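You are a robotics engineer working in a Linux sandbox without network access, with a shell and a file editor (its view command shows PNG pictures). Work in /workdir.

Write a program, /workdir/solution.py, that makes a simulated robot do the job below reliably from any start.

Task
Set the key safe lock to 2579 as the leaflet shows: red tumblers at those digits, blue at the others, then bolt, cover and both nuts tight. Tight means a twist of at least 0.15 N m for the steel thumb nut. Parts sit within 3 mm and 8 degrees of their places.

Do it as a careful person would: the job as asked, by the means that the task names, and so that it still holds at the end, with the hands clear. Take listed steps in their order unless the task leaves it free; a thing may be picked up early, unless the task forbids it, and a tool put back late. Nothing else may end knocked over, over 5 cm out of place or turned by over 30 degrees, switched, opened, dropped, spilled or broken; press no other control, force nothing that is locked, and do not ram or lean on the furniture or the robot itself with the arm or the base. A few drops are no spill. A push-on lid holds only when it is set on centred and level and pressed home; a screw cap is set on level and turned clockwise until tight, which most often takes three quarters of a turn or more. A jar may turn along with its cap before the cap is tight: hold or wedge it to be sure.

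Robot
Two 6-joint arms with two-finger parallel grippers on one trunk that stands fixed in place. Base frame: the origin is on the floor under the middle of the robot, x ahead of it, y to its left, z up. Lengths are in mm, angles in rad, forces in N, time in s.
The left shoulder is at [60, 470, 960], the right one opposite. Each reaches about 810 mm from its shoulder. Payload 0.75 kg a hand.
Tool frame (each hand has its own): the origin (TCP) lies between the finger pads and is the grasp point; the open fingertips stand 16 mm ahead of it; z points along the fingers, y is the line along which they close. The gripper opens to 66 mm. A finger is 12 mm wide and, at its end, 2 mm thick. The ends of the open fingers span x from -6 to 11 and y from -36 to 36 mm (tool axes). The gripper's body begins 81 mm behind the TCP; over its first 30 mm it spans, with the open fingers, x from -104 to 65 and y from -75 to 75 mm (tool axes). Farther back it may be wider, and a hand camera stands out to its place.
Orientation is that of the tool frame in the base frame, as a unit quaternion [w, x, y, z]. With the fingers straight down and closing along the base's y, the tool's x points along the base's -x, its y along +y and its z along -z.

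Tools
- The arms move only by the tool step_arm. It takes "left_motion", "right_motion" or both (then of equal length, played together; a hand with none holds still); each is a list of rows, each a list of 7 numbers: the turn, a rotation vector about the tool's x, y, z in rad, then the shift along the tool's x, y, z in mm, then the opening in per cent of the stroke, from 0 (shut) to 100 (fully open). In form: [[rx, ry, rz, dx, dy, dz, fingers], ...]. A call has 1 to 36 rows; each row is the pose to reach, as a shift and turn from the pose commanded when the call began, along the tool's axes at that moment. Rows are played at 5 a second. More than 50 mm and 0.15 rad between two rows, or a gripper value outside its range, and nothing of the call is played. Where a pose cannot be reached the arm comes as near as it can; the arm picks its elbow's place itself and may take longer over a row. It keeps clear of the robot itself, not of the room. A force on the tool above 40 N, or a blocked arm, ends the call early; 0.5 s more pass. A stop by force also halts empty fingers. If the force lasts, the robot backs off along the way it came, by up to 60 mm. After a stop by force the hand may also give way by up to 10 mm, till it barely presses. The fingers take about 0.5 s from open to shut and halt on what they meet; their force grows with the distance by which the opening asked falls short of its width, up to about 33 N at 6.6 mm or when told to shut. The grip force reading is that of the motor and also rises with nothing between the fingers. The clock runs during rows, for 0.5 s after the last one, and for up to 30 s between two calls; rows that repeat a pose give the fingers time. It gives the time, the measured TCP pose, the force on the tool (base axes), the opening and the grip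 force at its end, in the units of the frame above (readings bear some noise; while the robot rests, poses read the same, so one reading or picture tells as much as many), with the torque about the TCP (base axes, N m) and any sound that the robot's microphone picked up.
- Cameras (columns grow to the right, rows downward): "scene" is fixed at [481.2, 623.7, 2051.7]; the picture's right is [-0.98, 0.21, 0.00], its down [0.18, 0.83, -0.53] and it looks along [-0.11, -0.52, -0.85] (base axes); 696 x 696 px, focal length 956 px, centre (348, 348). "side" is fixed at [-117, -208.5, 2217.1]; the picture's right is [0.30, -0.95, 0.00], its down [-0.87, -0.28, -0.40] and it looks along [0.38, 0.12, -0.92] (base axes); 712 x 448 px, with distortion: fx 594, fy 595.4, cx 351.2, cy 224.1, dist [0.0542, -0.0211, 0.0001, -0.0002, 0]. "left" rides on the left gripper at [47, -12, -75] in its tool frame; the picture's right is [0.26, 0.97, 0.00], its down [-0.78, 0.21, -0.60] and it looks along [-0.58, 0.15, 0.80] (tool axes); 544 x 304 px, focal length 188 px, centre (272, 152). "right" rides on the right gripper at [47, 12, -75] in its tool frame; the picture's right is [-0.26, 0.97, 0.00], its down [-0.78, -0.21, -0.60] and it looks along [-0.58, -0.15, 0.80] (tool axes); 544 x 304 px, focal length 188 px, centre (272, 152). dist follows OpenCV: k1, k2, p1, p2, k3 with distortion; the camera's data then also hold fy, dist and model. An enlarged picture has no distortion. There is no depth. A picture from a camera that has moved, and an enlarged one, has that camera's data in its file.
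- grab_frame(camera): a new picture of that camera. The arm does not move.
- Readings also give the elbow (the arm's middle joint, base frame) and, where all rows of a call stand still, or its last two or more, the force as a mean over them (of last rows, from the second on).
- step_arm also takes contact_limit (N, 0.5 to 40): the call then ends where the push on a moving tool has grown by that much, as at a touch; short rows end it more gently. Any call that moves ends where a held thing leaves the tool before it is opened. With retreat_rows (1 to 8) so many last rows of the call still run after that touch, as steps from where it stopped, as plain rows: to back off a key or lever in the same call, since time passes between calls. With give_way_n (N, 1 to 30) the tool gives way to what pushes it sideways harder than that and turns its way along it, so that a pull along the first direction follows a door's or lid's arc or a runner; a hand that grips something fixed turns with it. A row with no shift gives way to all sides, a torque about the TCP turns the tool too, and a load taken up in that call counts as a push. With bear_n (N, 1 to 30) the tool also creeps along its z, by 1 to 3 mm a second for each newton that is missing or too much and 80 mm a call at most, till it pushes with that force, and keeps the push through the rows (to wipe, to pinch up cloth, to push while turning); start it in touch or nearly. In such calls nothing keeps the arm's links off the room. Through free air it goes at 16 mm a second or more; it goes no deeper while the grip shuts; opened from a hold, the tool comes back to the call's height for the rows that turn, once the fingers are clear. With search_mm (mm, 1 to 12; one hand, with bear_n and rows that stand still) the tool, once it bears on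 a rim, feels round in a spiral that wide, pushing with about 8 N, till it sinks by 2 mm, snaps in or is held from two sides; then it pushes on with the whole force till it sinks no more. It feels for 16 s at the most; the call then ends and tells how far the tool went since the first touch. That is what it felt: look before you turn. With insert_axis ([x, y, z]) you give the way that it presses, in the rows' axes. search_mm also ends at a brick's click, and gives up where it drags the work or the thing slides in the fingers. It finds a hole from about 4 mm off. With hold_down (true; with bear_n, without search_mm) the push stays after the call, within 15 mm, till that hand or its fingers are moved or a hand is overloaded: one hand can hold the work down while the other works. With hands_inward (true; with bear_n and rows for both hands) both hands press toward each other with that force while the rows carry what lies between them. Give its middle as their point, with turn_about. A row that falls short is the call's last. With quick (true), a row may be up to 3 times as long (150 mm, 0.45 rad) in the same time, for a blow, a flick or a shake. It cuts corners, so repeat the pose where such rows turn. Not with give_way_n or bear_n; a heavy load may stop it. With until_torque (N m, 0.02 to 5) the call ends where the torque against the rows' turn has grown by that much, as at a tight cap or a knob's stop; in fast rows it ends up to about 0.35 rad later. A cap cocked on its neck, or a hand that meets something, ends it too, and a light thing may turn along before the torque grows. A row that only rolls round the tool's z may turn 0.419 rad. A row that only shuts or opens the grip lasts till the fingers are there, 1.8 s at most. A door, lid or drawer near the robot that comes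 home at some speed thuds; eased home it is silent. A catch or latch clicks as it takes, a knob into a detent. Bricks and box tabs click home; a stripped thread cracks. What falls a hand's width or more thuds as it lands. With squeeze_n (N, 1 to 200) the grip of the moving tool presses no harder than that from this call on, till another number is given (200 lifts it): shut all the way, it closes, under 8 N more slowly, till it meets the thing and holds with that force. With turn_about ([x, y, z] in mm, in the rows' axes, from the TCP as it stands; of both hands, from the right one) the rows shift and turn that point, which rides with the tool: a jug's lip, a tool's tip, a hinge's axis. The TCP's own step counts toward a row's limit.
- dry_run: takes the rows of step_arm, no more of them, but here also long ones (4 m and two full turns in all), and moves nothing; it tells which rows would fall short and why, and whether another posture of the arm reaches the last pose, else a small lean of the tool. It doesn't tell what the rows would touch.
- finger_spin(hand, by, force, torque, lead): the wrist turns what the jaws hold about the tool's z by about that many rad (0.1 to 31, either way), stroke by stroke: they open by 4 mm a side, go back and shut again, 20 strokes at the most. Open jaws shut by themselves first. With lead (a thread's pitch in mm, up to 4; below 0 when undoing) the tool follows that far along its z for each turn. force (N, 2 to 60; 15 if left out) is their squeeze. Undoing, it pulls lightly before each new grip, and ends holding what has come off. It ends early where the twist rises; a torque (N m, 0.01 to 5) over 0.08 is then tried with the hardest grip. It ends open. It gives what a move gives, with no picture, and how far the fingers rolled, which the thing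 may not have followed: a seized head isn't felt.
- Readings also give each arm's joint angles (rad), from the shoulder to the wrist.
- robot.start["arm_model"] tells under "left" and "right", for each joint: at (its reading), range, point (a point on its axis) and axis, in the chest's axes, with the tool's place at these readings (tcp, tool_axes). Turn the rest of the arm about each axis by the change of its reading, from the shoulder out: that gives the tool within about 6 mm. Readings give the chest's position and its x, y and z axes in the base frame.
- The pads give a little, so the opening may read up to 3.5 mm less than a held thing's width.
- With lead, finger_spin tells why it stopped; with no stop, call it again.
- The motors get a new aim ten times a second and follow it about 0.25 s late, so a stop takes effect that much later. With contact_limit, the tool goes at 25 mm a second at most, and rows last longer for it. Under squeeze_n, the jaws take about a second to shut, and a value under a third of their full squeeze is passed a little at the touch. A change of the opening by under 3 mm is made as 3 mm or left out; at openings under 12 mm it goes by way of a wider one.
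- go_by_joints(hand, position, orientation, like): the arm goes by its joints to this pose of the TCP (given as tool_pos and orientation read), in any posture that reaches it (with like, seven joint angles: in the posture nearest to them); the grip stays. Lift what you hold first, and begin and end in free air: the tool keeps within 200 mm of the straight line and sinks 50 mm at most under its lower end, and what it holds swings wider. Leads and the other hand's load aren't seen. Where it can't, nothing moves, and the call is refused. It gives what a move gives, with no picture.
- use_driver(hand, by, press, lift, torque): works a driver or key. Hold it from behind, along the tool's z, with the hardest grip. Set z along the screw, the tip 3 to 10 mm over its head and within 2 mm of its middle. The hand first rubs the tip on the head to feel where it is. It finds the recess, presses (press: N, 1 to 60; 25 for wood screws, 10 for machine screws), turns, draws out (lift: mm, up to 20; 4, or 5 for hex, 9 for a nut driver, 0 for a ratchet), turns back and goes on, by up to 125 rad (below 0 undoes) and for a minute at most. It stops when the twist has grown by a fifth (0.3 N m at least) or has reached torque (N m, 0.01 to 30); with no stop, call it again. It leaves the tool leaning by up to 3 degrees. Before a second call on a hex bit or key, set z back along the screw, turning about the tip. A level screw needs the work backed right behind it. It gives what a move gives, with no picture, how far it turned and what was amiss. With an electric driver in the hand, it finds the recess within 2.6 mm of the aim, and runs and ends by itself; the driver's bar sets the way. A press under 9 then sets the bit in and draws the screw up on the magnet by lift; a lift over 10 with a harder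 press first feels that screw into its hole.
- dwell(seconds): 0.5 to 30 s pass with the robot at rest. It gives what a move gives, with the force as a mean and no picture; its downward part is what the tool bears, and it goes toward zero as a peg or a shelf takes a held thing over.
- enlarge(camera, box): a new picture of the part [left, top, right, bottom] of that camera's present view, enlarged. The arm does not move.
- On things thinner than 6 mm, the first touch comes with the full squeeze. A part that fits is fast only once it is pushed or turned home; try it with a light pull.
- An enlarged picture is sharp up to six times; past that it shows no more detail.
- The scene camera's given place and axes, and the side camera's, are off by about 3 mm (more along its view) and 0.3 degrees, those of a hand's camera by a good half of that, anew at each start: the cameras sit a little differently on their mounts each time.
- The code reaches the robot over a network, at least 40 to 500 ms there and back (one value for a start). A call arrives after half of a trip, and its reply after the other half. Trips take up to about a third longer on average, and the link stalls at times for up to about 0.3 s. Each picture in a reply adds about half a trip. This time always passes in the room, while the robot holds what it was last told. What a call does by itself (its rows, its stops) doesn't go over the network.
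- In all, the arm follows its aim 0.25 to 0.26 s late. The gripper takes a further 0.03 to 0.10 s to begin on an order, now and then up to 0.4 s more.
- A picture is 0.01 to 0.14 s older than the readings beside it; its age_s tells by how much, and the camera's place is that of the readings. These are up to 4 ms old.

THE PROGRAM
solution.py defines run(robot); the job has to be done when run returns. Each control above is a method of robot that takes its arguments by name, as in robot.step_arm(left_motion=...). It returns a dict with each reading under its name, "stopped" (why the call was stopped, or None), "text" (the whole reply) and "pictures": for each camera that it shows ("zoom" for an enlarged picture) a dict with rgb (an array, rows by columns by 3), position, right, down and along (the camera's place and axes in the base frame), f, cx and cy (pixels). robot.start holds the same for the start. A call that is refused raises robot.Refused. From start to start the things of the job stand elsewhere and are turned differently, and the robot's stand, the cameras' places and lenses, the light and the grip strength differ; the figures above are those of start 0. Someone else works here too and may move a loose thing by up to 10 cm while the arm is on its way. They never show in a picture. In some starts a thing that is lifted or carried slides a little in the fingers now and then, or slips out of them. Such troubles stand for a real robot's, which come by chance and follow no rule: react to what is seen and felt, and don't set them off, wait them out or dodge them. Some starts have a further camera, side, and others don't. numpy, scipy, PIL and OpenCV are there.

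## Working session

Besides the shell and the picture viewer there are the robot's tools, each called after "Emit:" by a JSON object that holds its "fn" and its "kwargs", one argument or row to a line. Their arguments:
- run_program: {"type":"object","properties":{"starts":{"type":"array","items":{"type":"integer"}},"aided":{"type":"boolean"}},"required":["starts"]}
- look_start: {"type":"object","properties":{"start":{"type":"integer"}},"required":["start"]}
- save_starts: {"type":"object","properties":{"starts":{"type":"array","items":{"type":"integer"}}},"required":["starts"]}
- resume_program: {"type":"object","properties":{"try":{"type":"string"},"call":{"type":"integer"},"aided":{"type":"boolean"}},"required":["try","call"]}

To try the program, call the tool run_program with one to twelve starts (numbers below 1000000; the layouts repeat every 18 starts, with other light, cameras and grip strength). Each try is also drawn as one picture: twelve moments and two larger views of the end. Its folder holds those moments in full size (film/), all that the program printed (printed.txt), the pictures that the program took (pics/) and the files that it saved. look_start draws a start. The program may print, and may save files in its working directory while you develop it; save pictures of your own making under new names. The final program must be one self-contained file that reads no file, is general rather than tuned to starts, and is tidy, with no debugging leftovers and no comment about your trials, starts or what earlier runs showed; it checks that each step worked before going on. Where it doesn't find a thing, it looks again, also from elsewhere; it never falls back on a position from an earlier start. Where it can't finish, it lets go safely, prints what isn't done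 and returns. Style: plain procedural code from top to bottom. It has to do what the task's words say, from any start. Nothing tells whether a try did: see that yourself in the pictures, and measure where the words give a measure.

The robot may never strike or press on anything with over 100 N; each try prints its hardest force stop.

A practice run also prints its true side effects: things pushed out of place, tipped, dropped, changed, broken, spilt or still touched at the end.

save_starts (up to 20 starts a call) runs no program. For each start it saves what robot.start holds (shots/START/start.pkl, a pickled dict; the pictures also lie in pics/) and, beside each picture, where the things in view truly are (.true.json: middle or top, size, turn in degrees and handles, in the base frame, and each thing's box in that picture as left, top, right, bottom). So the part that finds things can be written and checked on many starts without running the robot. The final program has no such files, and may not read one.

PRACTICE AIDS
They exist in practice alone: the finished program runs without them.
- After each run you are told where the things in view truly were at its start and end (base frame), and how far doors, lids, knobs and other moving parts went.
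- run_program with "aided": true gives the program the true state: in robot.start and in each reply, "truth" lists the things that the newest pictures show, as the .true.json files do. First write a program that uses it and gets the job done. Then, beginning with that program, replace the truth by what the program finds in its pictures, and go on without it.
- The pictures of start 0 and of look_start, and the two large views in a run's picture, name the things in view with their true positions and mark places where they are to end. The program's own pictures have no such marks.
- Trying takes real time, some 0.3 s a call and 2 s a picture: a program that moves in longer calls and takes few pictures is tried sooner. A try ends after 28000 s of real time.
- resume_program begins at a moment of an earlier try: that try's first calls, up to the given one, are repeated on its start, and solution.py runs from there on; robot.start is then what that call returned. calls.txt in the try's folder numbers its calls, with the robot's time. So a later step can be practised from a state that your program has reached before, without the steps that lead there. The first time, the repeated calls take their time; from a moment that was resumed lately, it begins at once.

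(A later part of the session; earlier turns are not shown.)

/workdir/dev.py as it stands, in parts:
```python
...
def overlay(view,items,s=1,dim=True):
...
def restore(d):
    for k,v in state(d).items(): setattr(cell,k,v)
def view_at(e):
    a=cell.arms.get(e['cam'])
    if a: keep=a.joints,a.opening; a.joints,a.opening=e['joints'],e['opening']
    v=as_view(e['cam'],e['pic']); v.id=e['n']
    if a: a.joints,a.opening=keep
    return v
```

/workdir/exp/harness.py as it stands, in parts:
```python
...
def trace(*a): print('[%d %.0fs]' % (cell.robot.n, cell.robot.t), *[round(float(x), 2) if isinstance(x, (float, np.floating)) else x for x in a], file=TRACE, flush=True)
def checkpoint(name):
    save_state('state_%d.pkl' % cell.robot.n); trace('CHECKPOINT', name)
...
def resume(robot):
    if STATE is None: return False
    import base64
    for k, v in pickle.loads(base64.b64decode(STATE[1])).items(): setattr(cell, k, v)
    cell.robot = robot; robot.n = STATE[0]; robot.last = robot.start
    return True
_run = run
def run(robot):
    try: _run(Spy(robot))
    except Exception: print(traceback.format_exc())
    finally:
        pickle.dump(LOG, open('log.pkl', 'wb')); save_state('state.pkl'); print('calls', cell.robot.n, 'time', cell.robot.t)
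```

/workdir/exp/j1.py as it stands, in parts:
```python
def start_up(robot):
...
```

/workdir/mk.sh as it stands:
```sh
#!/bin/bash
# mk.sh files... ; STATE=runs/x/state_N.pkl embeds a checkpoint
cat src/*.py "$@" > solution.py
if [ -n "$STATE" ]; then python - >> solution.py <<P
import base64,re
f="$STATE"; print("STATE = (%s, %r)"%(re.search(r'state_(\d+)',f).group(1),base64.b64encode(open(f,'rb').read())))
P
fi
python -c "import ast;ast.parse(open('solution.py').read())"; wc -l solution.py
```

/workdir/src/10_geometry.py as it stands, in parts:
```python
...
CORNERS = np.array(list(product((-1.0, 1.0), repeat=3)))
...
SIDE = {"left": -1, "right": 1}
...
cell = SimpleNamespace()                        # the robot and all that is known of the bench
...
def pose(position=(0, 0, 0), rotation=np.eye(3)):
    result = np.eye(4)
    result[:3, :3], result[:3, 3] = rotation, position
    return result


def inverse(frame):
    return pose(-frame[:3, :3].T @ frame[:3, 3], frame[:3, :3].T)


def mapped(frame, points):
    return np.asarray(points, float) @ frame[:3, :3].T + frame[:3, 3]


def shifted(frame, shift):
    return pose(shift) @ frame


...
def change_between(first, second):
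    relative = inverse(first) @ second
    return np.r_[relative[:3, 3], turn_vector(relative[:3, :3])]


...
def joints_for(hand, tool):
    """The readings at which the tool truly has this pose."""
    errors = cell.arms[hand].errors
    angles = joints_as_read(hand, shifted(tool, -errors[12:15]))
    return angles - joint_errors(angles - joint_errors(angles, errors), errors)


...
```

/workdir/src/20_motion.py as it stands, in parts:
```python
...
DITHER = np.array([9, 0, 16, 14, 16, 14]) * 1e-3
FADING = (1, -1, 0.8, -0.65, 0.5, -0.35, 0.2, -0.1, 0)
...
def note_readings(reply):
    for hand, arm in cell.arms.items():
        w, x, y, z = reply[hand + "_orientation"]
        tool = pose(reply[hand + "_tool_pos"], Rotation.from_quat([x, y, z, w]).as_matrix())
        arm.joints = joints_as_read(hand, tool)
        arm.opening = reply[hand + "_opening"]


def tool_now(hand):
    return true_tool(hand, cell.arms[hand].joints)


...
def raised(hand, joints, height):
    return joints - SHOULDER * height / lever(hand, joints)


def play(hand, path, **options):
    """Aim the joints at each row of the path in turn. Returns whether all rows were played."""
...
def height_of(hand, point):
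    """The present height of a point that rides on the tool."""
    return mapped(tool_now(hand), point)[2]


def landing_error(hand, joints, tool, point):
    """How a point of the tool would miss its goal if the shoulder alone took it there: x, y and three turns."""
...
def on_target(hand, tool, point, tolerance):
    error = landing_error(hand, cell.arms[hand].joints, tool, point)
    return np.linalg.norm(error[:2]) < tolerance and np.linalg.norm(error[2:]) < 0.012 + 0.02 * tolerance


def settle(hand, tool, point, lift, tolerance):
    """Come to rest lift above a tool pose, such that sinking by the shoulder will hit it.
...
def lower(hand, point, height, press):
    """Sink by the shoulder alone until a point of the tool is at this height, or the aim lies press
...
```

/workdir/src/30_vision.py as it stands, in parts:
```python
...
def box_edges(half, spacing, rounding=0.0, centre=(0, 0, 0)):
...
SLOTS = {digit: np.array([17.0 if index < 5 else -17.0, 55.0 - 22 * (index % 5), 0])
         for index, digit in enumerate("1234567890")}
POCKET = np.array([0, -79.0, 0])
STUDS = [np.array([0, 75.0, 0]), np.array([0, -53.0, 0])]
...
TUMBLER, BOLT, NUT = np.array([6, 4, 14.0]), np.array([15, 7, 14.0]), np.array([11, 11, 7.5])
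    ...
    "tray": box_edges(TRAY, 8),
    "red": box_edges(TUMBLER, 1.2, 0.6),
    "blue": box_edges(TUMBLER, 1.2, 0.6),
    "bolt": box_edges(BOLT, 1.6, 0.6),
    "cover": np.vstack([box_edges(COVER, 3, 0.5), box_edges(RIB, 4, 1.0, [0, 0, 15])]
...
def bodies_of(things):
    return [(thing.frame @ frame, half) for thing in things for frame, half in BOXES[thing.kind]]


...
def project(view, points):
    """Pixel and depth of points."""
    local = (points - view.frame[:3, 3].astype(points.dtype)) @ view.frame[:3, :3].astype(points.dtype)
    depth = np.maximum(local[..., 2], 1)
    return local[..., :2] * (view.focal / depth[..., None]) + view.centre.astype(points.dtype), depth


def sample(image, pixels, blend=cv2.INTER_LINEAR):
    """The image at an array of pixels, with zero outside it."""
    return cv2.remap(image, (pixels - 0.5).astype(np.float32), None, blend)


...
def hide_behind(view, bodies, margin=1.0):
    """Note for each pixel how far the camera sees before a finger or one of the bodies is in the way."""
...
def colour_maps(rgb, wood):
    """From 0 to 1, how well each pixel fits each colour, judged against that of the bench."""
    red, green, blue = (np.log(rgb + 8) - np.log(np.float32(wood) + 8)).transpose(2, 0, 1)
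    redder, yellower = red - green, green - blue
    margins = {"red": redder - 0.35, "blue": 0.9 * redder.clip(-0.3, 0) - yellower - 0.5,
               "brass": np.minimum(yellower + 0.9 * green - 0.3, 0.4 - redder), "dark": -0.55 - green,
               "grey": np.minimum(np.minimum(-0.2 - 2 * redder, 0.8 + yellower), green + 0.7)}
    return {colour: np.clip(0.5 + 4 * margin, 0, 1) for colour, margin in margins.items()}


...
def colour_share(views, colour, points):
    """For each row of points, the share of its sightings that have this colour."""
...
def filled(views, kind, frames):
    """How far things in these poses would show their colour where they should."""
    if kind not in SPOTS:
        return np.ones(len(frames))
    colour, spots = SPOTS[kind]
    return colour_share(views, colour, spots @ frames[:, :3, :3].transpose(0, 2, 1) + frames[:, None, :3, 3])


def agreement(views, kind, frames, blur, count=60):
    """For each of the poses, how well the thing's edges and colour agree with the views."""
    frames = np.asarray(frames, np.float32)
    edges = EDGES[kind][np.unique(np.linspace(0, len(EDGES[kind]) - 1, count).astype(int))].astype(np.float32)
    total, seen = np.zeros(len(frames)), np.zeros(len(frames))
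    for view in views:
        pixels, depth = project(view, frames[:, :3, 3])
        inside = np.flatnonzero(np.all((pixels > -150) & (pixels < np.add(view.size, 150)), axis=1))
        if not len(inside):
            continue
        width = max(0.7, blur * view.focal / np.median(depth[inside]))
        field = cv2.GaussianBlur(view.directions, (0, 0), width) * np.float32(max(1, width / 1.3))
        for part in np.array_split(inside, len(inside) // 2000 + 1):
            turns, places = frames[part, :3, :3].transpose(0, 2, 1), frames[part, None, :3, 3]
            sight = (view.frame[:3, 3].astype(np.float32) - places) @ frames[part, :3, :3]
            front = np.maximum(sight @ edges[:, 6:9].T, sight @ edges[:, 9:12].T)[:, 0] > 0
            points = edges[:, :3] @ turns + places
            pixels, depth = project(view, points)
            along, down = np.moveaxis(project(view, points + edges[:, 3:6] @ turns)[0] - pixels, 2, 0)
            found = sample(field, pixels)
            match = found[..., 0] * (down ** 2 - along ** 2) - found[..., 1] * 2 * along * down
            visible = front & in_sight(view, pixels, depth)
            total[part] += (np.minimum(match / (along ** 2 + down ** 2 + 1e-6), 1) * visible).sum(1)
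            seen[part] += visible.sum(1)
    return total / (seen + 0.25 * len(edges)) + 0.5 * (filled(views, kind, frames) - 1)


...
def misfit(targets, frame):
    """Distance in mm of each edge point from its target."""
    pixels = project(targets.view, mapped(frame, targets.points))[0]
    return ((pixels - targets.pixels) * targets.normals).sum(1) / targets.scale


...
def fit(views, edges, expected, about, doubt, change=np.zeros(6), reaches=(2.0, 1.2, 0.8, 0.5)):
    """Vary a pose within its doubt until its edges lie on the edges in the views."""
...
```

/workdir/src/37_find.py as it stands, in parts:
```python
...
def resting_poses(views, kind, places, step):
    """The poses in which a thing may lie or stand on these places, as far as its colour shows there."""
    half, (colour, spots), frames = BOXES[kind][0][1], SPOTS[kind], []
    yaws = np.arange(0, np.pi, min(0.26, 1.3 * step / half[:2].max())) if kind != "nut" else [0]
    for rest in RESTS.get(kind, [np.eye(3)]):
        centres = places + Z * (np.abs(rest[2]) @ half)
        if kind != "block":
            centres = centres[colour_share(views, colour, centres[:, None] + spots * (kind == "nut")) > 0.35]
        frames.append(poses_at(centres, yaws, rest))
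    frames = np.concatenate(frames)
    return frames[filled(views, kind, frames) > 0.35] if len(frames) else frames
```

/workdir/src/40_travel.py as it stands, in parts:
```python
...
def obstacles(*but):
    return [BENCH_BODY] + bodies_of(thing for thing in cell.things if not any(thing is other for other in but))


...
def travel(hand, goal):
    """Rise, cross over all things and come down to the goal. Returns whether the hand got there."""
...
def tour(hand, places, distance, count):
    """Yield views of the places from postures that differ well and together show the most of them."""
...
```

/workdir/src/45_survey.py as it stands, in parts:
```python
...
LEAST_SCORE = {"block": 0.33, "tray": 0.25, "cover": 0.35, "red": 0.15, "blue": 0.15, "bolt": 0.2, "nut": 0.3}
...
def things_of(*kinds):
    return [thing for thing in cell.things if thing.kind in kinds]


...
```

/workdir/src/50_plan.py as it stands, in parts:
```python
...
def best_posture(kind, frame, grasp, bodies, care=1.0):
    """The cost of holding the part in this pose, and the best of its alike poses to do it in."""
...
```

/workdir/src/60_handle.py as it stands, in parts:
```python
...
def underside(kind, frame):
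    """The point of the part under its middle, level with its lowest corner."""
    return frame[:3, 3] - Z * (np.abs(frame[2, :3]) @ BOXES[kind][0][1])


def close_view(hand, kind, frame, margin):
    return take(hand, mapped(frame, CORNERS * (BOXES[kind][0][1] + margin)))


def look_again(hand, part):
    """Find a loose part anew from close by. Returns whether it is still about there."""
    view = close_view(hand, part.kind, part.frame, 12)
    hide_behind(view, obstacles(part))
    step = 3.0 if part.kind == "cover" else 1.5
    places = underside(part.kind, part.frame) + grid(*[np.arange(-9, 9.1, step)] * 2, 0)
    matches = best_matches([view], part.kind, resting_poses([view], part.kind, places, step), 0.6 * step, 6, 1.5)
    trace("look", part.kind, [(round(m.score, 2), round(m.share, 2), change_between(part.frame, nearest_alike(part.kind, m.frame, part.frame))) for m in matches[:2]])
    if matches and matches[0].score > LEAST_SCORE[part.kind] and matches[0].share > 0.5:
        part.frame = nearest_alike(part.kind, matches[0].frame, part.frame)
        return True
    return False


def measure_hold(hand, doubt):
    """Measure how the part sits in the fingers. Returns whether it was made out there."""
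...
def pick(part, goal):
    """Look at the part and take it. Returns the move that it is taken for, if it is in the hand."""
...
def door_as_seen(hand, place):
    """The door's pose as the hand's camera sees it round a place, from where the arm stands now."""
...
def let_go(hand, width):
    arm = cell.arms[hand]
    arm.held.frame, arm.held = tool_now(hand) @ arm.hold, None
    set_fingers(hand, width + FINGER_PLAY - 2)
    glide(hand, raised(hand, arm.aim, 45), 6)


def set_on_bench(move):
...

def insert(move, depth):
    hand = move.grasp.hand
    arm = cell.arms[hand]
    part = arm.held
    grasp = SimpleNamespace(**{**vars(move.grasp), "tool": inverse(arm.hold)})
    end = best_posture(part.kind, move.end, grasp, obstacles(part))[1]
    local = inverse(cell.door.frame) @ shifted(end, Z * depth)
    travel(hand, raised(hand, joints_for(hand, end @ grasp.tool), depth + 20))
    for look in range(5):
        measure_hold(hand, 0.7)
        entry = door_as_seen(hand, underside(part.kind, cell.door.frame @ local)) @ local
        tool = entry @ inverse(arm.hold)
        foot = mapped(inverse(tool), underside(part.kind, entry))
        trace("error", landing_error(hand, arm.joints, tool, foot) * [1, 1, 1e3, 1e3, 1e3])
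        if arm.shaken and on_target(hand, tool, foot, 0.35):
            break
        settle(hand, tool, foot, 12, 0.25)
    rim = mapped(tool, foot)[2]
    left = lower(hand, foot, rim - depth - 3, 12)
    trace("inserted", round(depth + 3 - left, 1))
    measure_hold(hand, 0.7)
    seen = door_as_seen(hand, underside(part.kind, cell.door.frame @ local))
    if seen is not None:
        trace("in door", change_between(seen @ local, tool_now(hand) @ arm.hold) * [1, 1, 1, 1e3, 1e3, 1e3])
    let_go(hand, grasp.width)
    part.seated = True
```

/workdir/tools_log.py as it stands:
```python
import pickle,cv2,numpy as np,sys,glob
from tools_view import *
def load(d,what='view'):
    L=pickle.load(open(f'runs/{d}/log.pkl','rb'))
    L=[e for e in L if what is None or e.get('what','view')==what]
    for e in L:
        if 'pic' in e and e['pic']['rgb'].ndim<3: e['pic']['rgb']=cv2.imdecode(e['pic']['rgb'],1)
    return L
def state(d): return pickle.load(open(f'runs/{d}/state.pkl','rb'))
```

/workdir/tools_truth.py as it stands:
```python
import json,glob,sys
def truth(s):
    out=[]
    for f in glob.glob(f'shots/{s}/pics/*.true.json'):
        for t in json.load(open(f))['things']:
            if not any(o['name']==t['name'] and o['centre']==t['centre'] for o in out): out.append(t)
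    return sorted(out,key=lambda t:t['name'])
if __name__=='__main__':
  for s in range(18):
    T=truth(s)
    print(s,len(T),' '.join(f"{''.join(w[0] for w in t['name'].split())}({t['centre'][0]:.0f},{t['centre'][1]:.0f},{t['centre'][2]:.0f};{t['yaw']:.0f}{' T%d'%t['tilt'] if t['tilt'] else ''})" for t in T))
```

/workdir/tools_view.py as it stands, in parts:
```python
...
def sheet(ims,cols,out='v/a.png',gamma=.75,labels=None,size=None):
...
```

```bash
cd /workdir && d=runs/012_start11; grep -v -E "settle|lower" $d/trace.txt | grep -E "CHECK|plan|grasp|shut|inserted|in door|!!" | sed -n 14,60p; cat > show.py <<'E'
from dev import *
import sys
d=sys.argv[1]; ns=list(map(int,sys.argv[2:]))
A=load(d,None); ims=[];lab=[]
try: restore(d)
except Exception: pass
for e in A:
    if e['what']=='view' and abs(e['n']) in map(abs,ns):
        if e['cam'] in SIDE: cell.arms[e['cam']].errors=e['errors']
        v=view_at(e); F=[f for f in A if f['what']=='fit' and f['n']==e['n']]
        ims.append(overlay(v,[(f['kind'],f['frame']) for f in F] if e['n'] in ns else [],dim=False)); lab.append('%d %s'%(e['n'],e['tag']))
sheet(ims,3,labels=lab)
E
python show.py 012_start11 -85 95 -101 102 -107 -108 -153 -167 -168
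```

```text
[170 349s] plan red right 12.0 2.4 True [280.64   4.75 919.37] [ 348.72 -173.45  933.  ]
[182 369s] grasp [-0.35 -0.39 -0.53  0.07  3.7  -3.43]
[183 370s] shut [-0.29 -0.48 -0.33  0.06  3.7  -3.42] 10.9
[209 410s] inserted 15.0
[211 410s] in door [ -0.12  -0.6  -15.16  30.94 -21.36  -5.28]
[213 414s] CHECKPOINT 9
[213 414s] plan red left 8.0 4.6 False [381.09  88.52 925.42] [272.49 -15.97 919.  ]
[226 442s] grasp [  0.26   0.8    1.2  -10.16   4.29   0.46]
[227 444s] shut [ 0.36  0.9   1.09 -8.09  2.3   0.34] 7.0
[240 465s] CHECKPOINT 9
[240 465s] plan red right 8.0 2.4 True [272.42 -16.34 919.01] [ 348.45 -217.45  933.  ]
[254 499s] grasp [-0.02  0.41 -0.31 -4.06 -2.72  0.93]
[255 500s] shut [ 0.39 -0.6  -0.24 -0.01 -2.75  0.97] 7.0
[282 544s] inserted 14.7
[284 544s] in door [  0.21   0.24 -14.77 -18.35  41.84  -5.91]
[286 548s] CHECKPOINT 1
[286 548s] plan blue right 12.0 2.5 True [351.06 -85.05 920.05] [ 382.86 -151.66  933.  ]
[297 567s] grasp [-0.33  0.38 -0.69 -7.41  3.11  0.01]
[298 568s] shut [-0.39  0.5  -0.49 -7.42  3.13  0.04] 11.0
[325 619s] inserted 2.3
[327 619s] in door [ 0.54 -0.26 -2.35 -1.43 -5.08  0.91]
```

View /workdir/v/a.png

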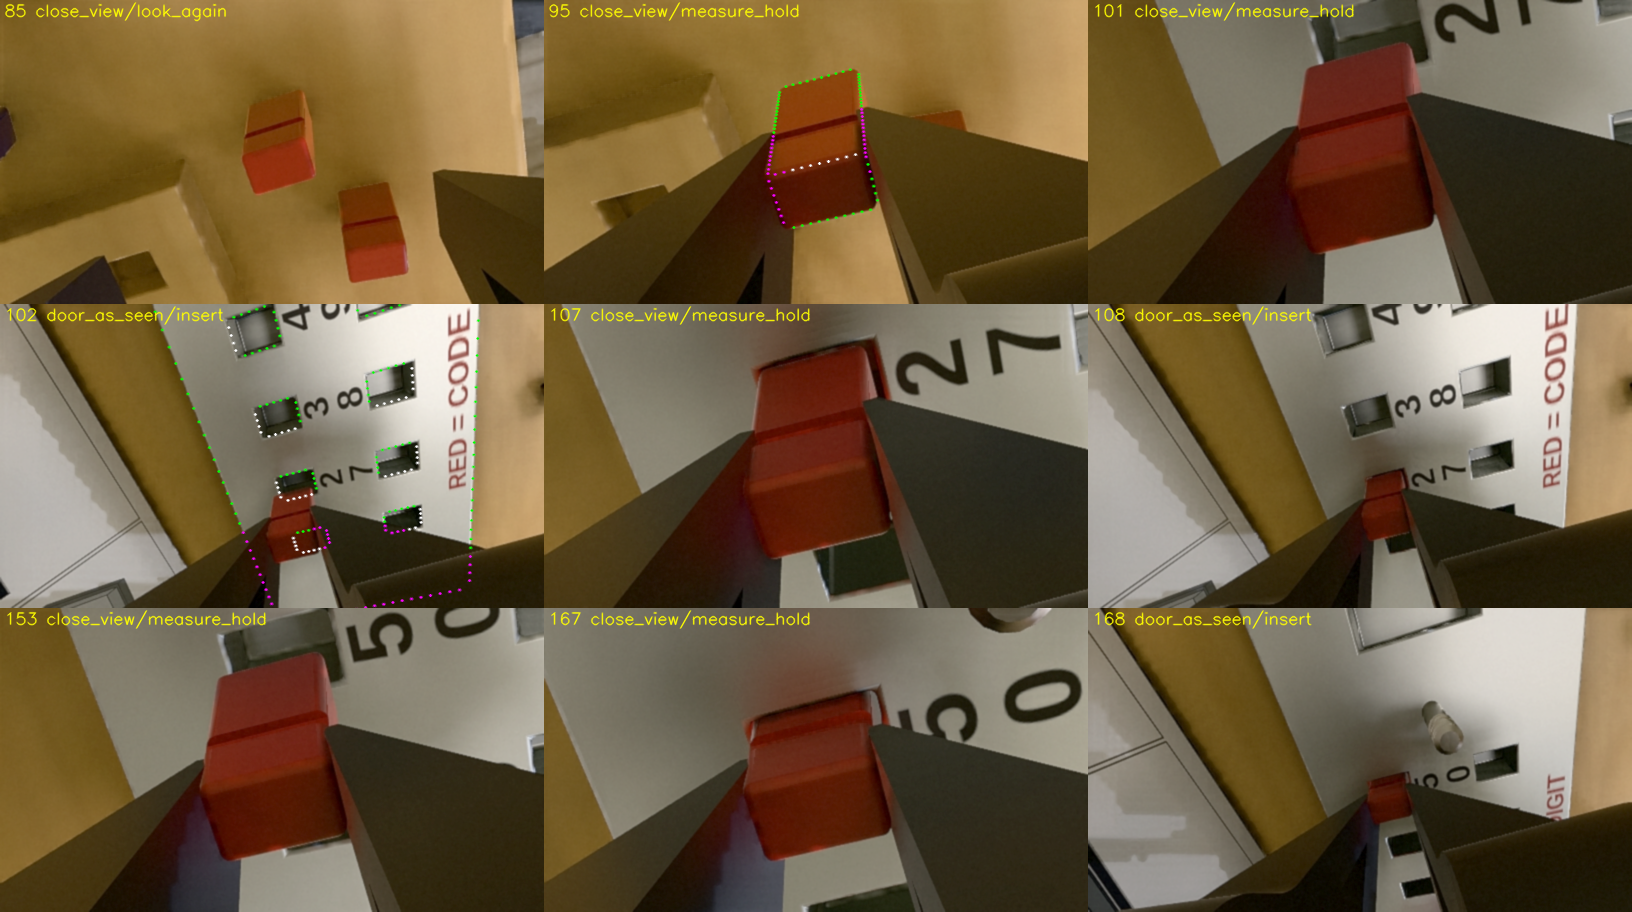

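```bash
cd /workdir && cat > t24.py <<'E'
from dev import *
d='012_start11'; A=load(d,None); restore(d)
V=[e for e in A if e['what']=='view']
for r in (.6,1.0,1.3):
    E=box_edges(TUMBLER,1.2,r); out=[]
    for e in V:
        if 'look_again' not in e['tag']: continue
        cell.arms[e['cam']].errors=e['errors']; v=view_at(e)
        T=[SimpleNamespace(**t) for t in e['things']]
        p=min((t for t in T if t.kind in('red','blue')),key=lambda t:np.linalg.norm(project(v,t.frame[:3,3])[0]-np.array(v.size)/2))
        hide_behind(v,bodies_of([t for t in T if t is not p]))
        f=fit([v],E,p.frame,pose(p.frame[:3,3]),np.r_[4,4,6,.002,.002,.2],reaches=(2,1.2,.8,.5,.4,.4))
        res=np.concatenate([misfit(t,f.frame)[t.outline] for t in f.found])
        out.append('%.1f(%.2f,%.2f)'%(f.frame[2,3],f.share,np.median(np.abs(res))))
    print(r,out)
ims=[]
for e in V:
    F=[f for f in A if f['what']=='fit' and f['n']==e['n'] and f['kind'] in('red','blue') and f['length']>40]
    if not F or e['n'] not in (95,101,125,185,229,257,300,303,306,311): continue
    cell.arms[e['cam']].errors=e['errors']; v=view_at(e); f=F[0]['frame']
    eye=mapped(inverse(f),v.frame[:3,3]); ax=1 if abs(eye[1])>abs(eye[0]) else 0
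    zs=np.arange(16,-16,-.1); us=np.arange(-8,8,.1); P=np.zeros((len(zs),len(us),3)); P[...,2]=zs[:,None]; P[...,1-ax]=us; P[...,ax]=np.sign(eye[ax])*TUMBLER[ax]
    im=np.clip(sample(v.rgb,project(v,mapped(f,P))[0]),0,255).astype(np.uint8)
    for z in range(-14,15,2): cv2.line(im,(0,int((16-z)*10)),(8 if z else 20,int((16-z)*10)),(255,255,255))
    ims.append(im)
sheet(ims,10,gamma=.6)
print([(e['n'],e['tag'][-12:]) for e in V if e['n']>220])
E
python t24.py
```

```text
0.6 ['915.9(0.94,0.05)', '916.4(0.94,0.06)', '917.2(0.97,0.03)', '924.3(0.97,0.06)', '917.2(0.94,0.08)', '919.0(0.77,0.10)']
1.0 ['917.3(0.91,0.05)', '917.8(0.94,0.05)', '918.5(0.97,0.04)', '927.1(0.96,0.06)', '918.1(0.90,0.07)', '920.5(0.74,0.08)']
1.3 ['918.0(0.93,0.05)', '918.7(0.90,0.05)', '919.4(0.93,0.05)', '929.4(0.98,0.06)', '919.5(0.89,0.05)', '921.5(0.74,0.07)']
[(229, 'measure_hold'), (231, 'measure_hold'), (246, 'w/look_again'), (257, 'measure_hold'), (260, 'measure_hold'), (261, '_seen/insert'), (270, 'measure_hold'), (271, '_seen/insert'), (283, 'measure_hold'), (284, '_seen/insert'), (289, 'w/look_again'), (300, 'measure_hold'), (303, 'measure_hold'), (304, '_seen/insert'), (311, 'measure_hold'), (312, '_seen/insert'), (320, 'measure_hold'), (321, '_seen/insert'), (326, 'measure_hold'), (327, '_seen/insert')]
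```

View /workdir/v/a.png

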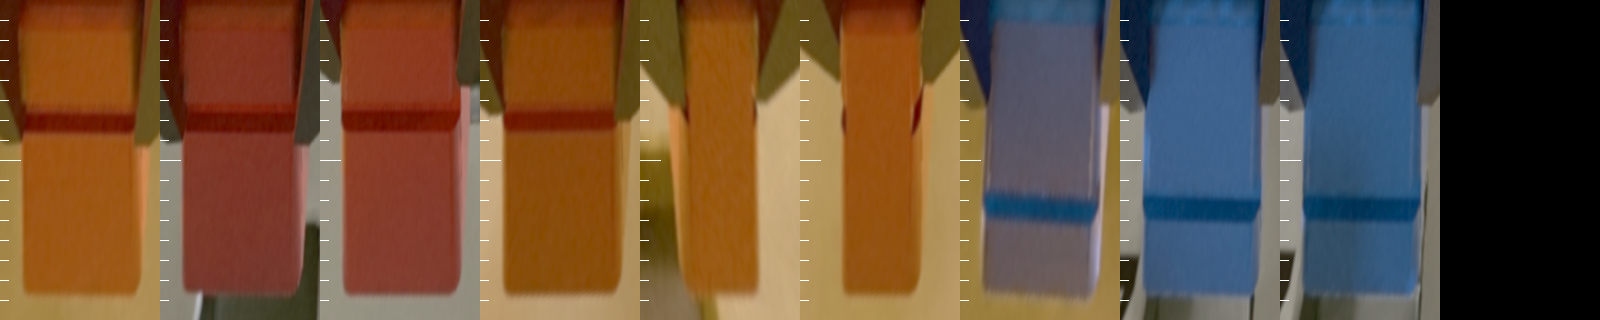

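```bash
cd /workdir && python - <<'E'
s=open('src/30_vision.py').read()
s=s.replace("box_edges(TUMBLER, 1.2, 0.6)","box_edges(TUMBLER, 1.2, 1.0)").replace("box_edges(BOLT, 1.6, 0.6)","box_edges(BOLT, 1.6, 1.0)")
open('src/30_vision.py','w').write(s)
s=open('src/60_handle.py').read()
a=s.index('def insert(move')
s=s[:a]+'''def work_in(hand, foot, height):
    """Press the held part down lightly, shaking it where it sticks. Returns how much of the way is left."""
    arm = cell.arms[hand]
    for strength in (0.5, 0.7, 0.9):
        if lower(hand, foot, height, 9) < 2.5:
            break
        play(hand, [arm.aim + DITHER * strength * size for size in FADING])
    return height_of(hand, foot) - height


def insert(move, depth):
    hand = move.grasp.hand
    arm = cell.arms[hand]
    part = arm.held
    grasp = SimpleNamespace(**{**vars(move.grasp), "tool": inverse(arm.hold)})
    end = best_posture(part.kind, move.end, grasp, obstacles(part))[1]
    local = inverse(cell.door.frame) @ shifted(end, Z * depth)
    travel(hand, raised(hand, joints_for(hand, end @ grasp.tool), depth + 20))
    for look in range(5):
        measure_hold(hand, 0.7)
        entry = door_as_seen(hand, underside(part.kind, cell.door.frame @ local)) @ local
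        tool = entry @ inverse(arm.hold)
        foot = mapped(inverse(tool), underside(part.kind, entry))
        trace("error", landing_error(hand, arm.joints, tool, foot) * [1, 1, 1e3, 1e3, 1e3])
        if arm.shaken and on_target(hand, tool, foot, 0.7):
            break
        settle(hand, tool, foot, 10, 0.5)
    rim = mapped(tool, foot)[2]
    if part.kind == "nut":
        lower(hand, foot, rim - depth, 9)
        return foot
    left = work_in(hand, foot, rim - depth - 1)
    trace("inserted", round(depth + 1 - left, 1))
    measure_hold(hand, 0.7)
    seen = door_as_seen(hand, underside(part.kind, cell.door.frame @ local))
    if seen is not None:
        trace("in door", change_between(seen @ local, tool_now(hand) @ arm.hold) * [1, 1, 1, 1e3, 1e3, 1e3])
    let_go(hand, grasp.width)
    part.seated = True
'''
open('src/60_handle.py','w').write(s)
s=open('exp/j1.py').read()
a=s.index('def run(robot)')
s=s[:a]+'''def fetch(kind, goal):
    for _ in range(3):
        checkpoint(kind)
        part = min((p for p in things_of(kind) if not p.seated), key=lambda p: np.linalg.norm(p.frame[:3, 3] - goal[:3, 3]))
        move = pick(part, goal)
        if move.final: return move
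        set_on_bench(move)


def run(robot):
    if not resume(robot):
        start_up(robot)
    D = cell.door.frame
    insert(fetch("blue", D @ pose(SLOTS["1"])), 14)
    insert(fetch("bolt", D @ pose(POCKET)), 14)
    move = fetch("cover", D @ pose([0, 11, 8]))
    insert(move, 31)
    for v in tour("right", mapped(D, CORNERS * [45, 100, 30]), 190, 3): pass
    move = fetch("nut", D @ pose(STUDS[1] + 23.5 * Z))
    foot = insert(move, 15)
    checkpoint("spin")
    close_view("right", "nut", tool_now("right") @ cell.arms["right"].hold, 10)
    r = robot.finger_spin(hand="right", by=12, force=15, torque=0.2, lead=1.0)
    print(r["text"]); note_readings(r); trace("spun", height_of("right", foot))
    close_view("right", "nut", tool_now("right") @ cell.arms["right"].hold, 10)
'''
open('exp/j1.py','w').write(s)
E
STATE=runs/012_start11/state_286.pkl ./mk.sh exp/j1.py exp/harness.py; sed -n 284,289p runs/012_start11/calls.txt | cut -c1-200
```

```text
1322 solution.py
284 544.5 s enlarge
285 546.0 s step_arm
286 548.2 s step_arm
287 553.2 s step_arm
288 554.5 s step_arm
289 554.6 s enlarge
```

Emit:
{"fn": "resume_program", "kwargs": {
  "try": "012_start11",
  "call": 286,
  "aided": true
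}}

```text
start 11: the program ran to its end; ended at 555 s after 3 calls; force stops 0; side effects: none; picture: runs/013_start11/film.png
truly, at the start (base frame, mm): blue tumbler middle [358.0, -75.0, 919.0], turned -107.0 degrees; red tumbler middle [387.0, 98.0, 925.0], turned -90.0 degrees; blue tumbler middle [292.0, -251.0, 919.0], turned 118.0 degrees; blue tumbler middle [286.0, 63.0, 919.0], turned -154.0 degrees; red tumbler middle [285.0, -32.0, 919.0], turned 84.0 degrees; blue tumbler middle [387.0, 64.0, 925.0], turned -90.0 degrees; red tumbler middle [297.0, -57.0, 919.0], turned -91.0 degrees; blue tumbler middle [295.0, -163.0, 919.0], turned -155.0 degrees; red tumbler middle [287.0, 14.0, 919.0], turned -151.0 degrees; blue tumbler middle [387.0, 30.0, 925.0], turned -90.0 degrees; brass latch bolt middle [350.0, -364.0, 919.0], turned -80.0 degrees; black lock cover middle [407.0, -450.0, 920.0], turned 177.0 degrees; steel thumb nut middle [279.0, -325.0, 912.0], turned -145.0 degrees; steel thumb nut middle [285.0, -378.0, 912.0], turned -126.0 degrees; tumbler block middle [363.0, 30.0, 912.0], turned -90.0 degrees; key safe door middle [373.0, -196.0, 934.0], turned -90.0 degrees
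truly, at the end (base frame, mm): blue tumbler middle [358.0, -75.0, 919.0], turned -107.0 degrees; red tumbler middle [356.0, -207.0, 933.0], turned 90.0 degrees; blue tumbler middle [292.0, -251.0, 919.0], turned 118.0 degrees; blue tumbler middle [286.0, 63.0, 919.0], turned -154.0 degrees; red tumbler middle [390.0, -229.0, 933.0], turned 90.0 degrees; blue tumbler middle [387.0, 62.0, 925.0], turned -90.0 degrees; red tumbler middle [390.0, -163.0, 933.0], turned -91.0 degrees; blue tumbler middle [295.0, -163.0, 919.0], turned -155.0 degrees; red tumbler middle [356.0, -163.0, 933.0], turned 90.0 degrees; blue tumbler middle [387.0, 28.0, 925.0], turned -90.0 degrees; brass latch bolt middle [350.0, -364.0, 919.0], turned -80.0 degrees; black lock cover middle [407.0, -450.0, 920.0], turned 177.0 degrees; steel thumb nut middle [279.0, -325.0, 912.0], turned -145.0 degrees; steel thumb nut middle [285.0, -378.0, 912.0], turned -126.0 degrees; tumbler block middle [363.0, 29.0, 912.0], turned -90.0 degrees; key safe door middle [373.0, -196.0, 934.0], turned -90.0 degrees
Traceback (most recent call last):
  File "solution.py", line 1318, in run
    try: _run(Spy(robot))
         ~~~~^^^^^^^^^^^^
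  File "solution.py", line 1261, in run
    insert(fetch("blue", D @ pose(SLOTS["1"])), 14)
           ~~~~~^^^^^^^^^^^^^^^^^^^^^^^^^^^^^^
  File "solution.py", line 1253, in fetch
    if move.final: return move
       ^^^^^^^^^^
AttributeError: 'NoneType' object has no attribute 'final'

calls 289 time 554.5
```

```bash
cd /workdir; d=$(ls -d runs/* | tail -1); echo $d; grep -v -E "settle" $d/trace.txt | cut -c1-150 | head -c 12000
```

```text
runs/013_start11
[286 0s] CHECKPOINT blue
[286 0s] plan blue right 12.0 2.5 True [351.06 -85.05 920.05] [ 382.86 -151.66  933.  ]
[289 554s] look blue [(0.11, 0.75, array([ 0.17, -0.88,  0.3 ,  0.  , -0.  , -0.05])), (0.08, 0.81, array([ 0.46, -0.3 , -0.92,  0.  ,  0.  ,  0.04]))
```

```bash
cd /workdir && cat > t25.py <<'E'
from dev import *
ims=[]
for d,ns in (('013_start11',[289]),('012_start11',[217,218,216,174,246])):
    restore(d)
    for e in load(d):
        if e['n'] in ns and 'look' in e['tag']:
            v=view_at(e); ims+=[v.rgb.astype(np.uint8),(np.dstack([v.colours['red'],v.colours['grey']*.5,v.colours['blue']])*255).astype(np.uint8),((np.linalg.norm(v.directions,axis=2))[...,None].repeat(3,2)*255).astype(np.uint8)]
sheet(ims[:9],3,size=(408,228))
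E
python t25.py
```

```text
(no output)
```

View /workdir/v/a.png

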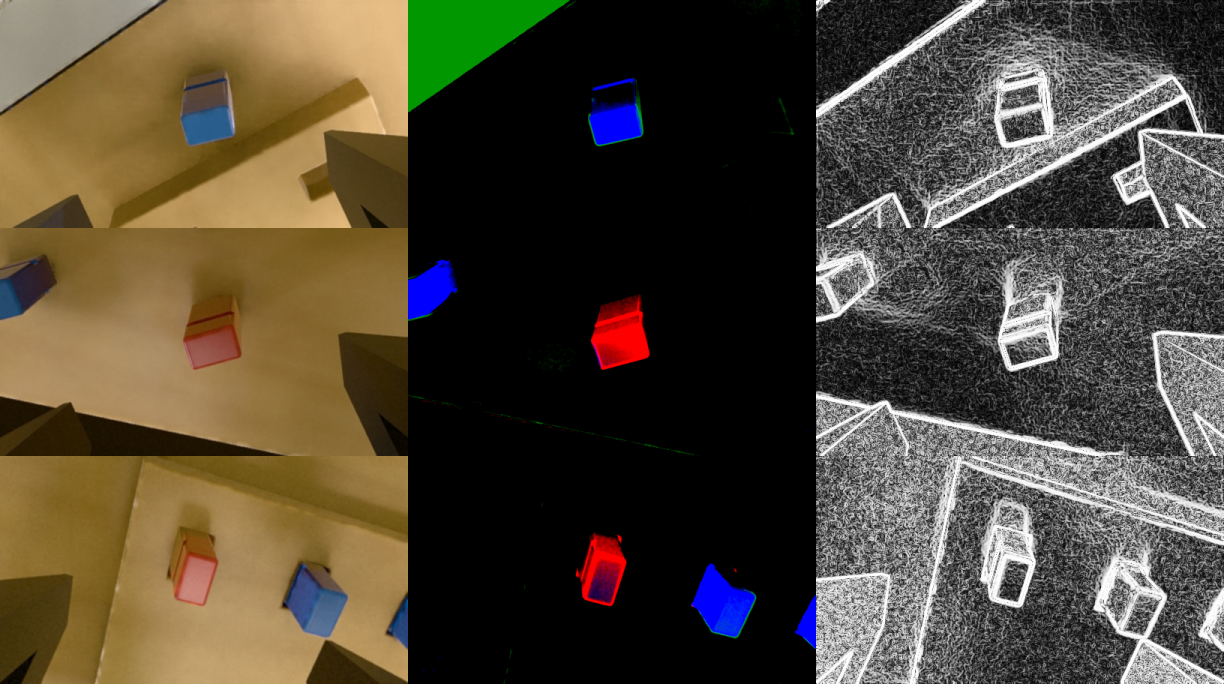

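```bash
cd /workdir && python - <<'E'
s=open('src/30_vision.py').read()
s=s.replace('''    margins = {"red": redder - 0.35, "blue": 0.9 * redder.clip(-0.3, 0) - yellower - 0.5,
''','''    margins = {"red": redder - 0.35 - 0.25 * yellower.clip(-0.6, 0),
               "blue": np.minimum(0.9 * redder.clip(-0.3, 0) - yellower - 0.5, 0.2 - redder),
''')
s=s.replace("0.5 * (filled(views, kind, frames) - 1)","0.6 * (np.sqrt(filled(views, kind, frames)) - 1)")
open('src/30_vision.py','w').write(s)
s=open('src/37_find.py').read()
s=s.replace('''        centres = places + Z * (np.abs(rest[2]) @ half)
        if kind != "block":
            centres = centres[colour_share(views, colour, centres[:, None] + spots * (kind == "nut")) > 0.35]
''','''        middle = Z * (np.abs(rest[2]) @ half)
        centres, probes = places + middle, spots if kind == "nut" else np.array([0 * middle, 0.8 * middle])
        if kind != "block":
            centres = centres[colour_share(views, colour, centres[:, None] + probes) > 0.33]
''').replace("filled(views, kind, frames) > 0.35","filled(views, kind, frames) > 0.25")
open('src/37_find.py','w').write(s)
s=open('src/60_handle.py').read()
s=s.replace("matches[0].score > LEAST_SCORE[part.kind] and matches[0].share > 0.5","matches[0].score > 0.1 and matches[0].share > 0.55")
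open('src/60_handle.py','w').write(s)
E
STATE=runs/012_start11/state_286.pkl ./mk.sh exp/j1.py exp/harness.py
```

```text
1324 solution.py
```

Emit:
{"fn": "resume_program", "kwargs": {
  "try": "012_start11",
  "call": 286,
  "aided": true
}}

```text
start 11: the program ran to its end; ended at 670 s after 82 calls; force stops 0; side effects: none; picture: runs/014_start11/film.png
truly, at the start (base frame, mm): blue tumbler middle [358.0, -75.0, 919.0], turned -107.0 degrees; red tumbler middle [387.0, 98.0, 925.0], turned -90.0 degrees; blue tumbler middle [292.0, -251.0, 919.0], turned 118.0 degrees; blue tumbler middle [286.0, 63.0, 919.0], turned -154.0 degrees; red tumbler middle [285.0, -32.0, 919.0], turned 84.0 degrees; blue tumbler middle [387.0, 64.0, 925.0], turned -90.0 degrees; red tumbler middle [297.0, -57.0, 919.0], turned -91.0 degrees; blue tumbler middle [295.0, -163.0, 919.0], turned -155.0 degrees; red tumbler middle [287.0, 14.0, 919.0], turned -151.0 degrees; blue tumbler middle [387.0, 30.0, 925.0], turned -90.0 degrees; brass latch bolt middle [350.0, -364.0, 919.0], turned -80.0 degrees; black lock cover middle [407.0, -450.0, 920.0], turned 177.0 degrees; steel thumb nut middle [279.0, -325.0, 912.0], turned -145.0 degrees; steel thumb nut middle [285.0, -378.0, 912.0], turned -126.0 degrees; tumbler block middle [363.0, 30.0, 912.0], turned -90.0 degrees; key safe door middle [373.0, -196.0, 934.0], turned -90.0 degrees
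truly, at the end (base frame, mm): blue tumbler middle [390.0, -141.0, 933.0], turned 90.0 degrees; red tumbler middle [356.0, -207.0, 933.0], turned 90.0 degrees; blue tumbler middle [292.0, -251.0, 919.0], turned 118.0 degrees; blue tumbler middle [286.0, 63.0, 919.0], turned -154.0 degrees; red tumbler middle [390.0, -229.0, 933.0], turned 90.0 degrees; blue tumbler middle [387.0, 62.0, 925.0], turned -90.0 degrees; red tumbler middle [390.0, -163.0, 933.0], turned -91.0 degrees; blue tumbler middle [295.0, -163.0, 919.0], turned -155.0 degrees; red tumbler middle [356.0, -163.0, 933.0], turned 90.0 degrees; blue tumbler middle [387.0, 28.0, 925.0], turned -90.0 degrees; brass latch bolt middle [373.0, -275.0, 933.0], turned -90.0 degrees; black lock cover middle [332.0, -485.0, 920.0], turned 172.0 degrees; steel thumb nut middle [279.0, -325.0, 912.0], turned -145.0 degrees; steel thumb nut middle [285.0, -378.0, 912.0], turned -126.0 degrees; green chime cell middle [426.0, -583.0, 917.0], turned -90.0 degrees; red push cap middle [353.0, -583.0, 911.0], turned -90.0 degrees
truly, parts that move: guide book drawer slides from 0 (shut) to 275 (open) mm: 0 at the start, 0 to 0 on the way, 0 at the end
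Traceback (most recent call last):
  File "solution.py", line 1320, in run
    try: _run(Spy(robot))
         ~~~~^^^^^^^^^^^^
  File "solution.py", line 1265, in run
    move = fetch("cover", D @ pose([0, 11, 8]))
  File "solution.py", line 1255, in fetch
    if move.final: return move
       ^^^^^^^^^^
AttributeError: 'NoneType' object has no attribute 'final'

calls 368 time 669.8
```

```bash
cd /workdir; d=$(ls -d runs/* | tail -1); echo $d; grep -v -E "settle" $d/trace.txt | sed 's/array//g; s/  */ /g' | cut -c1-130 | head -c 12000
```

```text
runs/014_start11
[286 0s] CHECKPOINT blue
[286 0s] plan blue right 12.0 2.5 True [351.06 -85.05 920.05] [ 382.86 -151.66 933. ]
[289 555s] look blue [(0.23, 0.68, ([ 0.18, -1.04, 0.39, 0. , -0. , -0.06])), (0.18, 0.55, ([ 0.47, -1.87, -0.3 , 0. , -0. , -0.22
[292 562s] lower 19.4 -3.6 [351.59 -84.86] [5.1, 6.1, 6.1]
[293 563s] lower 14.4 0.9 [351.32 -85.47] [-1.9, -2.3, 3.7]
[294 564s] lower 4.8 -1.6 [350.8 -86.01] [-5.2, -7.9, -0.1]
[295 565s] lower 2.5 -1.0 [350.67 -86.07] [-4.9, -6.6, 1.5]
[296 566s] lower 2.1 0.4 [350.68 -86.07] [-2.1, -3.1, 3.6]
[297 567s] lower 0.1 -0.2 [350.93 -86.29] [-4.5, -6.2, 1.8]
[297 567s] grasp [ 0.13 -0.16 -0.13 -5.87 3.82 3.04]
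[298 568s] shut [ 0.07 -0.04 -0.03 -5.88 3.83 3.05] 10.9
[300 570s] hold 0.91 47 [ -0.08 -0.12 0.8 3.94 -11.47 -13.11] 10.9
[303 578s] hold 1.0 56 [-0.19 -0.06 0.38 2.3 6.36 -7.69] 10.9
[304 578s] door 0.99 255 [ 0.06 0.42 0.39 -3.78 -2.6 -1.08]
[304 578s] error [ 1.13 2.51 35.63 -17.08 9.93]
[306 582s] hold 0.96 52 [-0.05 -0.01 0.09 -1.13 -0.44 -0.36] 10.9
[307 582s] door 0.95 240 [ 0.2 0.38 0.13 -2.89 -2.62 2.41]
[307 582s] error [-0.04 -0.38 1.23 -2.04 -2.29]
[307 582s] lower 24.7 -0.7 [ 383.29 -151.31] None
[308 584s] lower 19.0 1.7 [ 382.99 -151.31] [-6.3, -5.3, -0.2]
[309 585s] lower 10.6 0.9 [ 382.94 -151.57] [-4.3, -5.0, 1.3]
[310 586s] lower 4.7 1.9 [ 382.54 -151.97] [-7.9, -8.2, 1.1]
[311 587s] lower 1.1 0.1 [ 382.42 -152.18] [-13.0, -12.7, -3.5]
[312 588s] lower 1.1 1.4 [ 382.52 -152.09] [-9.2, -9.4, 0.0]
[313 589s] lower 1.1 2.9 [ 382.52 -152.09] [-5.0, -5.3, 5.2]
[314 590s] lower 1.1 4.3 [ 382.62 -152.09] [-12.8, -13.3, 1.2]
[315 590s] lower 1.0 5.6 [ 382.62 -151.99] [-9.7, -11.0, 3.4]
[316 591s] lower 1.0 6.9 [ 382.73 -151.89] [-5.5, -6.7, 7.9]
[317 592s] lower 1.0 7.3 [ 382.87 -151.74] [-12.6, -14.3, 6.5]
[318 593s] lower 1.0 8.4 [ 383.18 -151.75] [-8.5, -10.1, 10.9]
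[319 594s] lower 1.0 10.4 [ 383.33 -151.6 ] [-1.3, -1.5, 15.8]
[319 594s] inserted 14.0
[320 594s] hold 1.0 18 [-0.04 0. 0.1 -0.44 13.75 1.16] 10.9
[321 594s] door 0.88 169 [ 0.63 1.1 -0.16 -0.75 -0.38 -0.11]
[321 594s] in door [ 0.12 -0.66 -13.82 -10.83 15.69 0.8 ]
[323 598s] CHECKPOINT bolt
[323 598s] plan bolt right 30.0 2.4 True [ 341.75 -374.55 919.25] [ 365.03 -285.55 933. ]
[327 608s] look bolt [(0.49, 0.84, ([ 0.07, -0.4 , -0.14, 0. , -0. , -0.02])), (0.44, 0.97, ([ 0.43, -0.14, -0.9 , 0. , -0. , -0.0
[331 618s] lower 19.9 0.4 [ 343.36 -374.56] [-1.5, -2.0, 0.9]
[332 619s] lower 14.9 3.5 [ 342.92 -374.54] [-1.5, -0.4, 3.9]
[333 620s] lower 6.2 2.3 [ 342.29 -374.87] [-4.7, -0.9, 1.6]
[334 622s] lower 2.6 2.7 [ 342.06 -374.91] [-2.2, 1.0, 2.8]
[335 622s] lower 0.5 1.9 [ 342.17 -374.77] [-3.2, -0.9, 3.9]
[335 622s] grasp [-0.18 -0.2 -0.47 7.64 4.04 1.88]
[336 624s] shut [ 0.11 -0.16 0.22 4.89 3.83 1.92] 29.2
[338 626s] hold 1.0 126 [-0.29 0.03 -0.07 -2.15 -5.87 -5.67] 29.2
[340 629s] hold 0.87 108 [-0.07 -0.02 0.05 -2.24 5.54 -1.24] 29.2
[341 629s] door 0.97 188 [ 0.12 -0.53 -0.44 1.19 0.92 0.36]
[341 629s] error [ -0.99 1.08 15.58 -32.59 -2.67]
[349 648s] hold 0.99 124 [ 0.11 0.09 -0.19 4. -3.56 -0. ] 29.2
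[350 648s] door 1.0 178 [ 0.51 -0.53 -0.45 2.83 0.27 0.58]
[350 648s] error [-0.4 -0.12 -3.69 -5.79 -1.1 ]
[350 648s] lower 23.6 -1.7 [ 365.59 -285.96] None
[351 650s] lower 19.3 2.4 [ 365.51 -285.56] [-2.7, -0.6, 4.0]
[352 651s] lower 9.9 0.8 [ 365.27 -286.02] [-3.8, -2.5, 2.0]
[353 652s] lower 5.4 2.3 [ 364.83 -286.08] [-2.3, -0.1, 2.2]
[354 654s] lower 1.9 1.8 [ 364.63 -286.38] [-5.3, -2.9, 2.4]
[355 654s] lower 1.7 3.2 [ 364.63 -286.48] [-11.6, -8.0, 0.3]
[356 655s] lower 1.7 4.6 [ 364.73 -286.38] [-4.0, -2.0, 7.4]
[357 656s] lower 1.7 5.0 [ 364.82 -286.48] [-12.5, -8.6, 5.6]
[358 657s] lower 1.7 6.3 [ 364.92 -286.38] [-5.3, -2.3, 11.1]
[359 658s] lower 1.7 7.8 [ 365.02 -286.38] [-7.7, -4.7, 12.1]
[360 658s] lower 1.8 9.1 [ 365.12 -286.28] [-5.3, -2.9, 15.2]
[360 658s] inserted 13.2
[361 658s] hold 1.0 68 [-0.17 -0.02 0.54 -0.51 75.72 -1.35] 29.2
[362 658s] door 0.96 133 [ 0.48 -0.62 -0.21 5.37 0.6 1.14]
[362 658s] in door [ 0.04 0.11 -13.98 100.91 -26.08 1.72]
[364 663s] CHECKPOINT cover
[364 663s] plan cover right 12 2.1 True [ 397.59 -460.28 915.47] [ 365.58 -195.55 941. ]
[368 670s] look cover []
```

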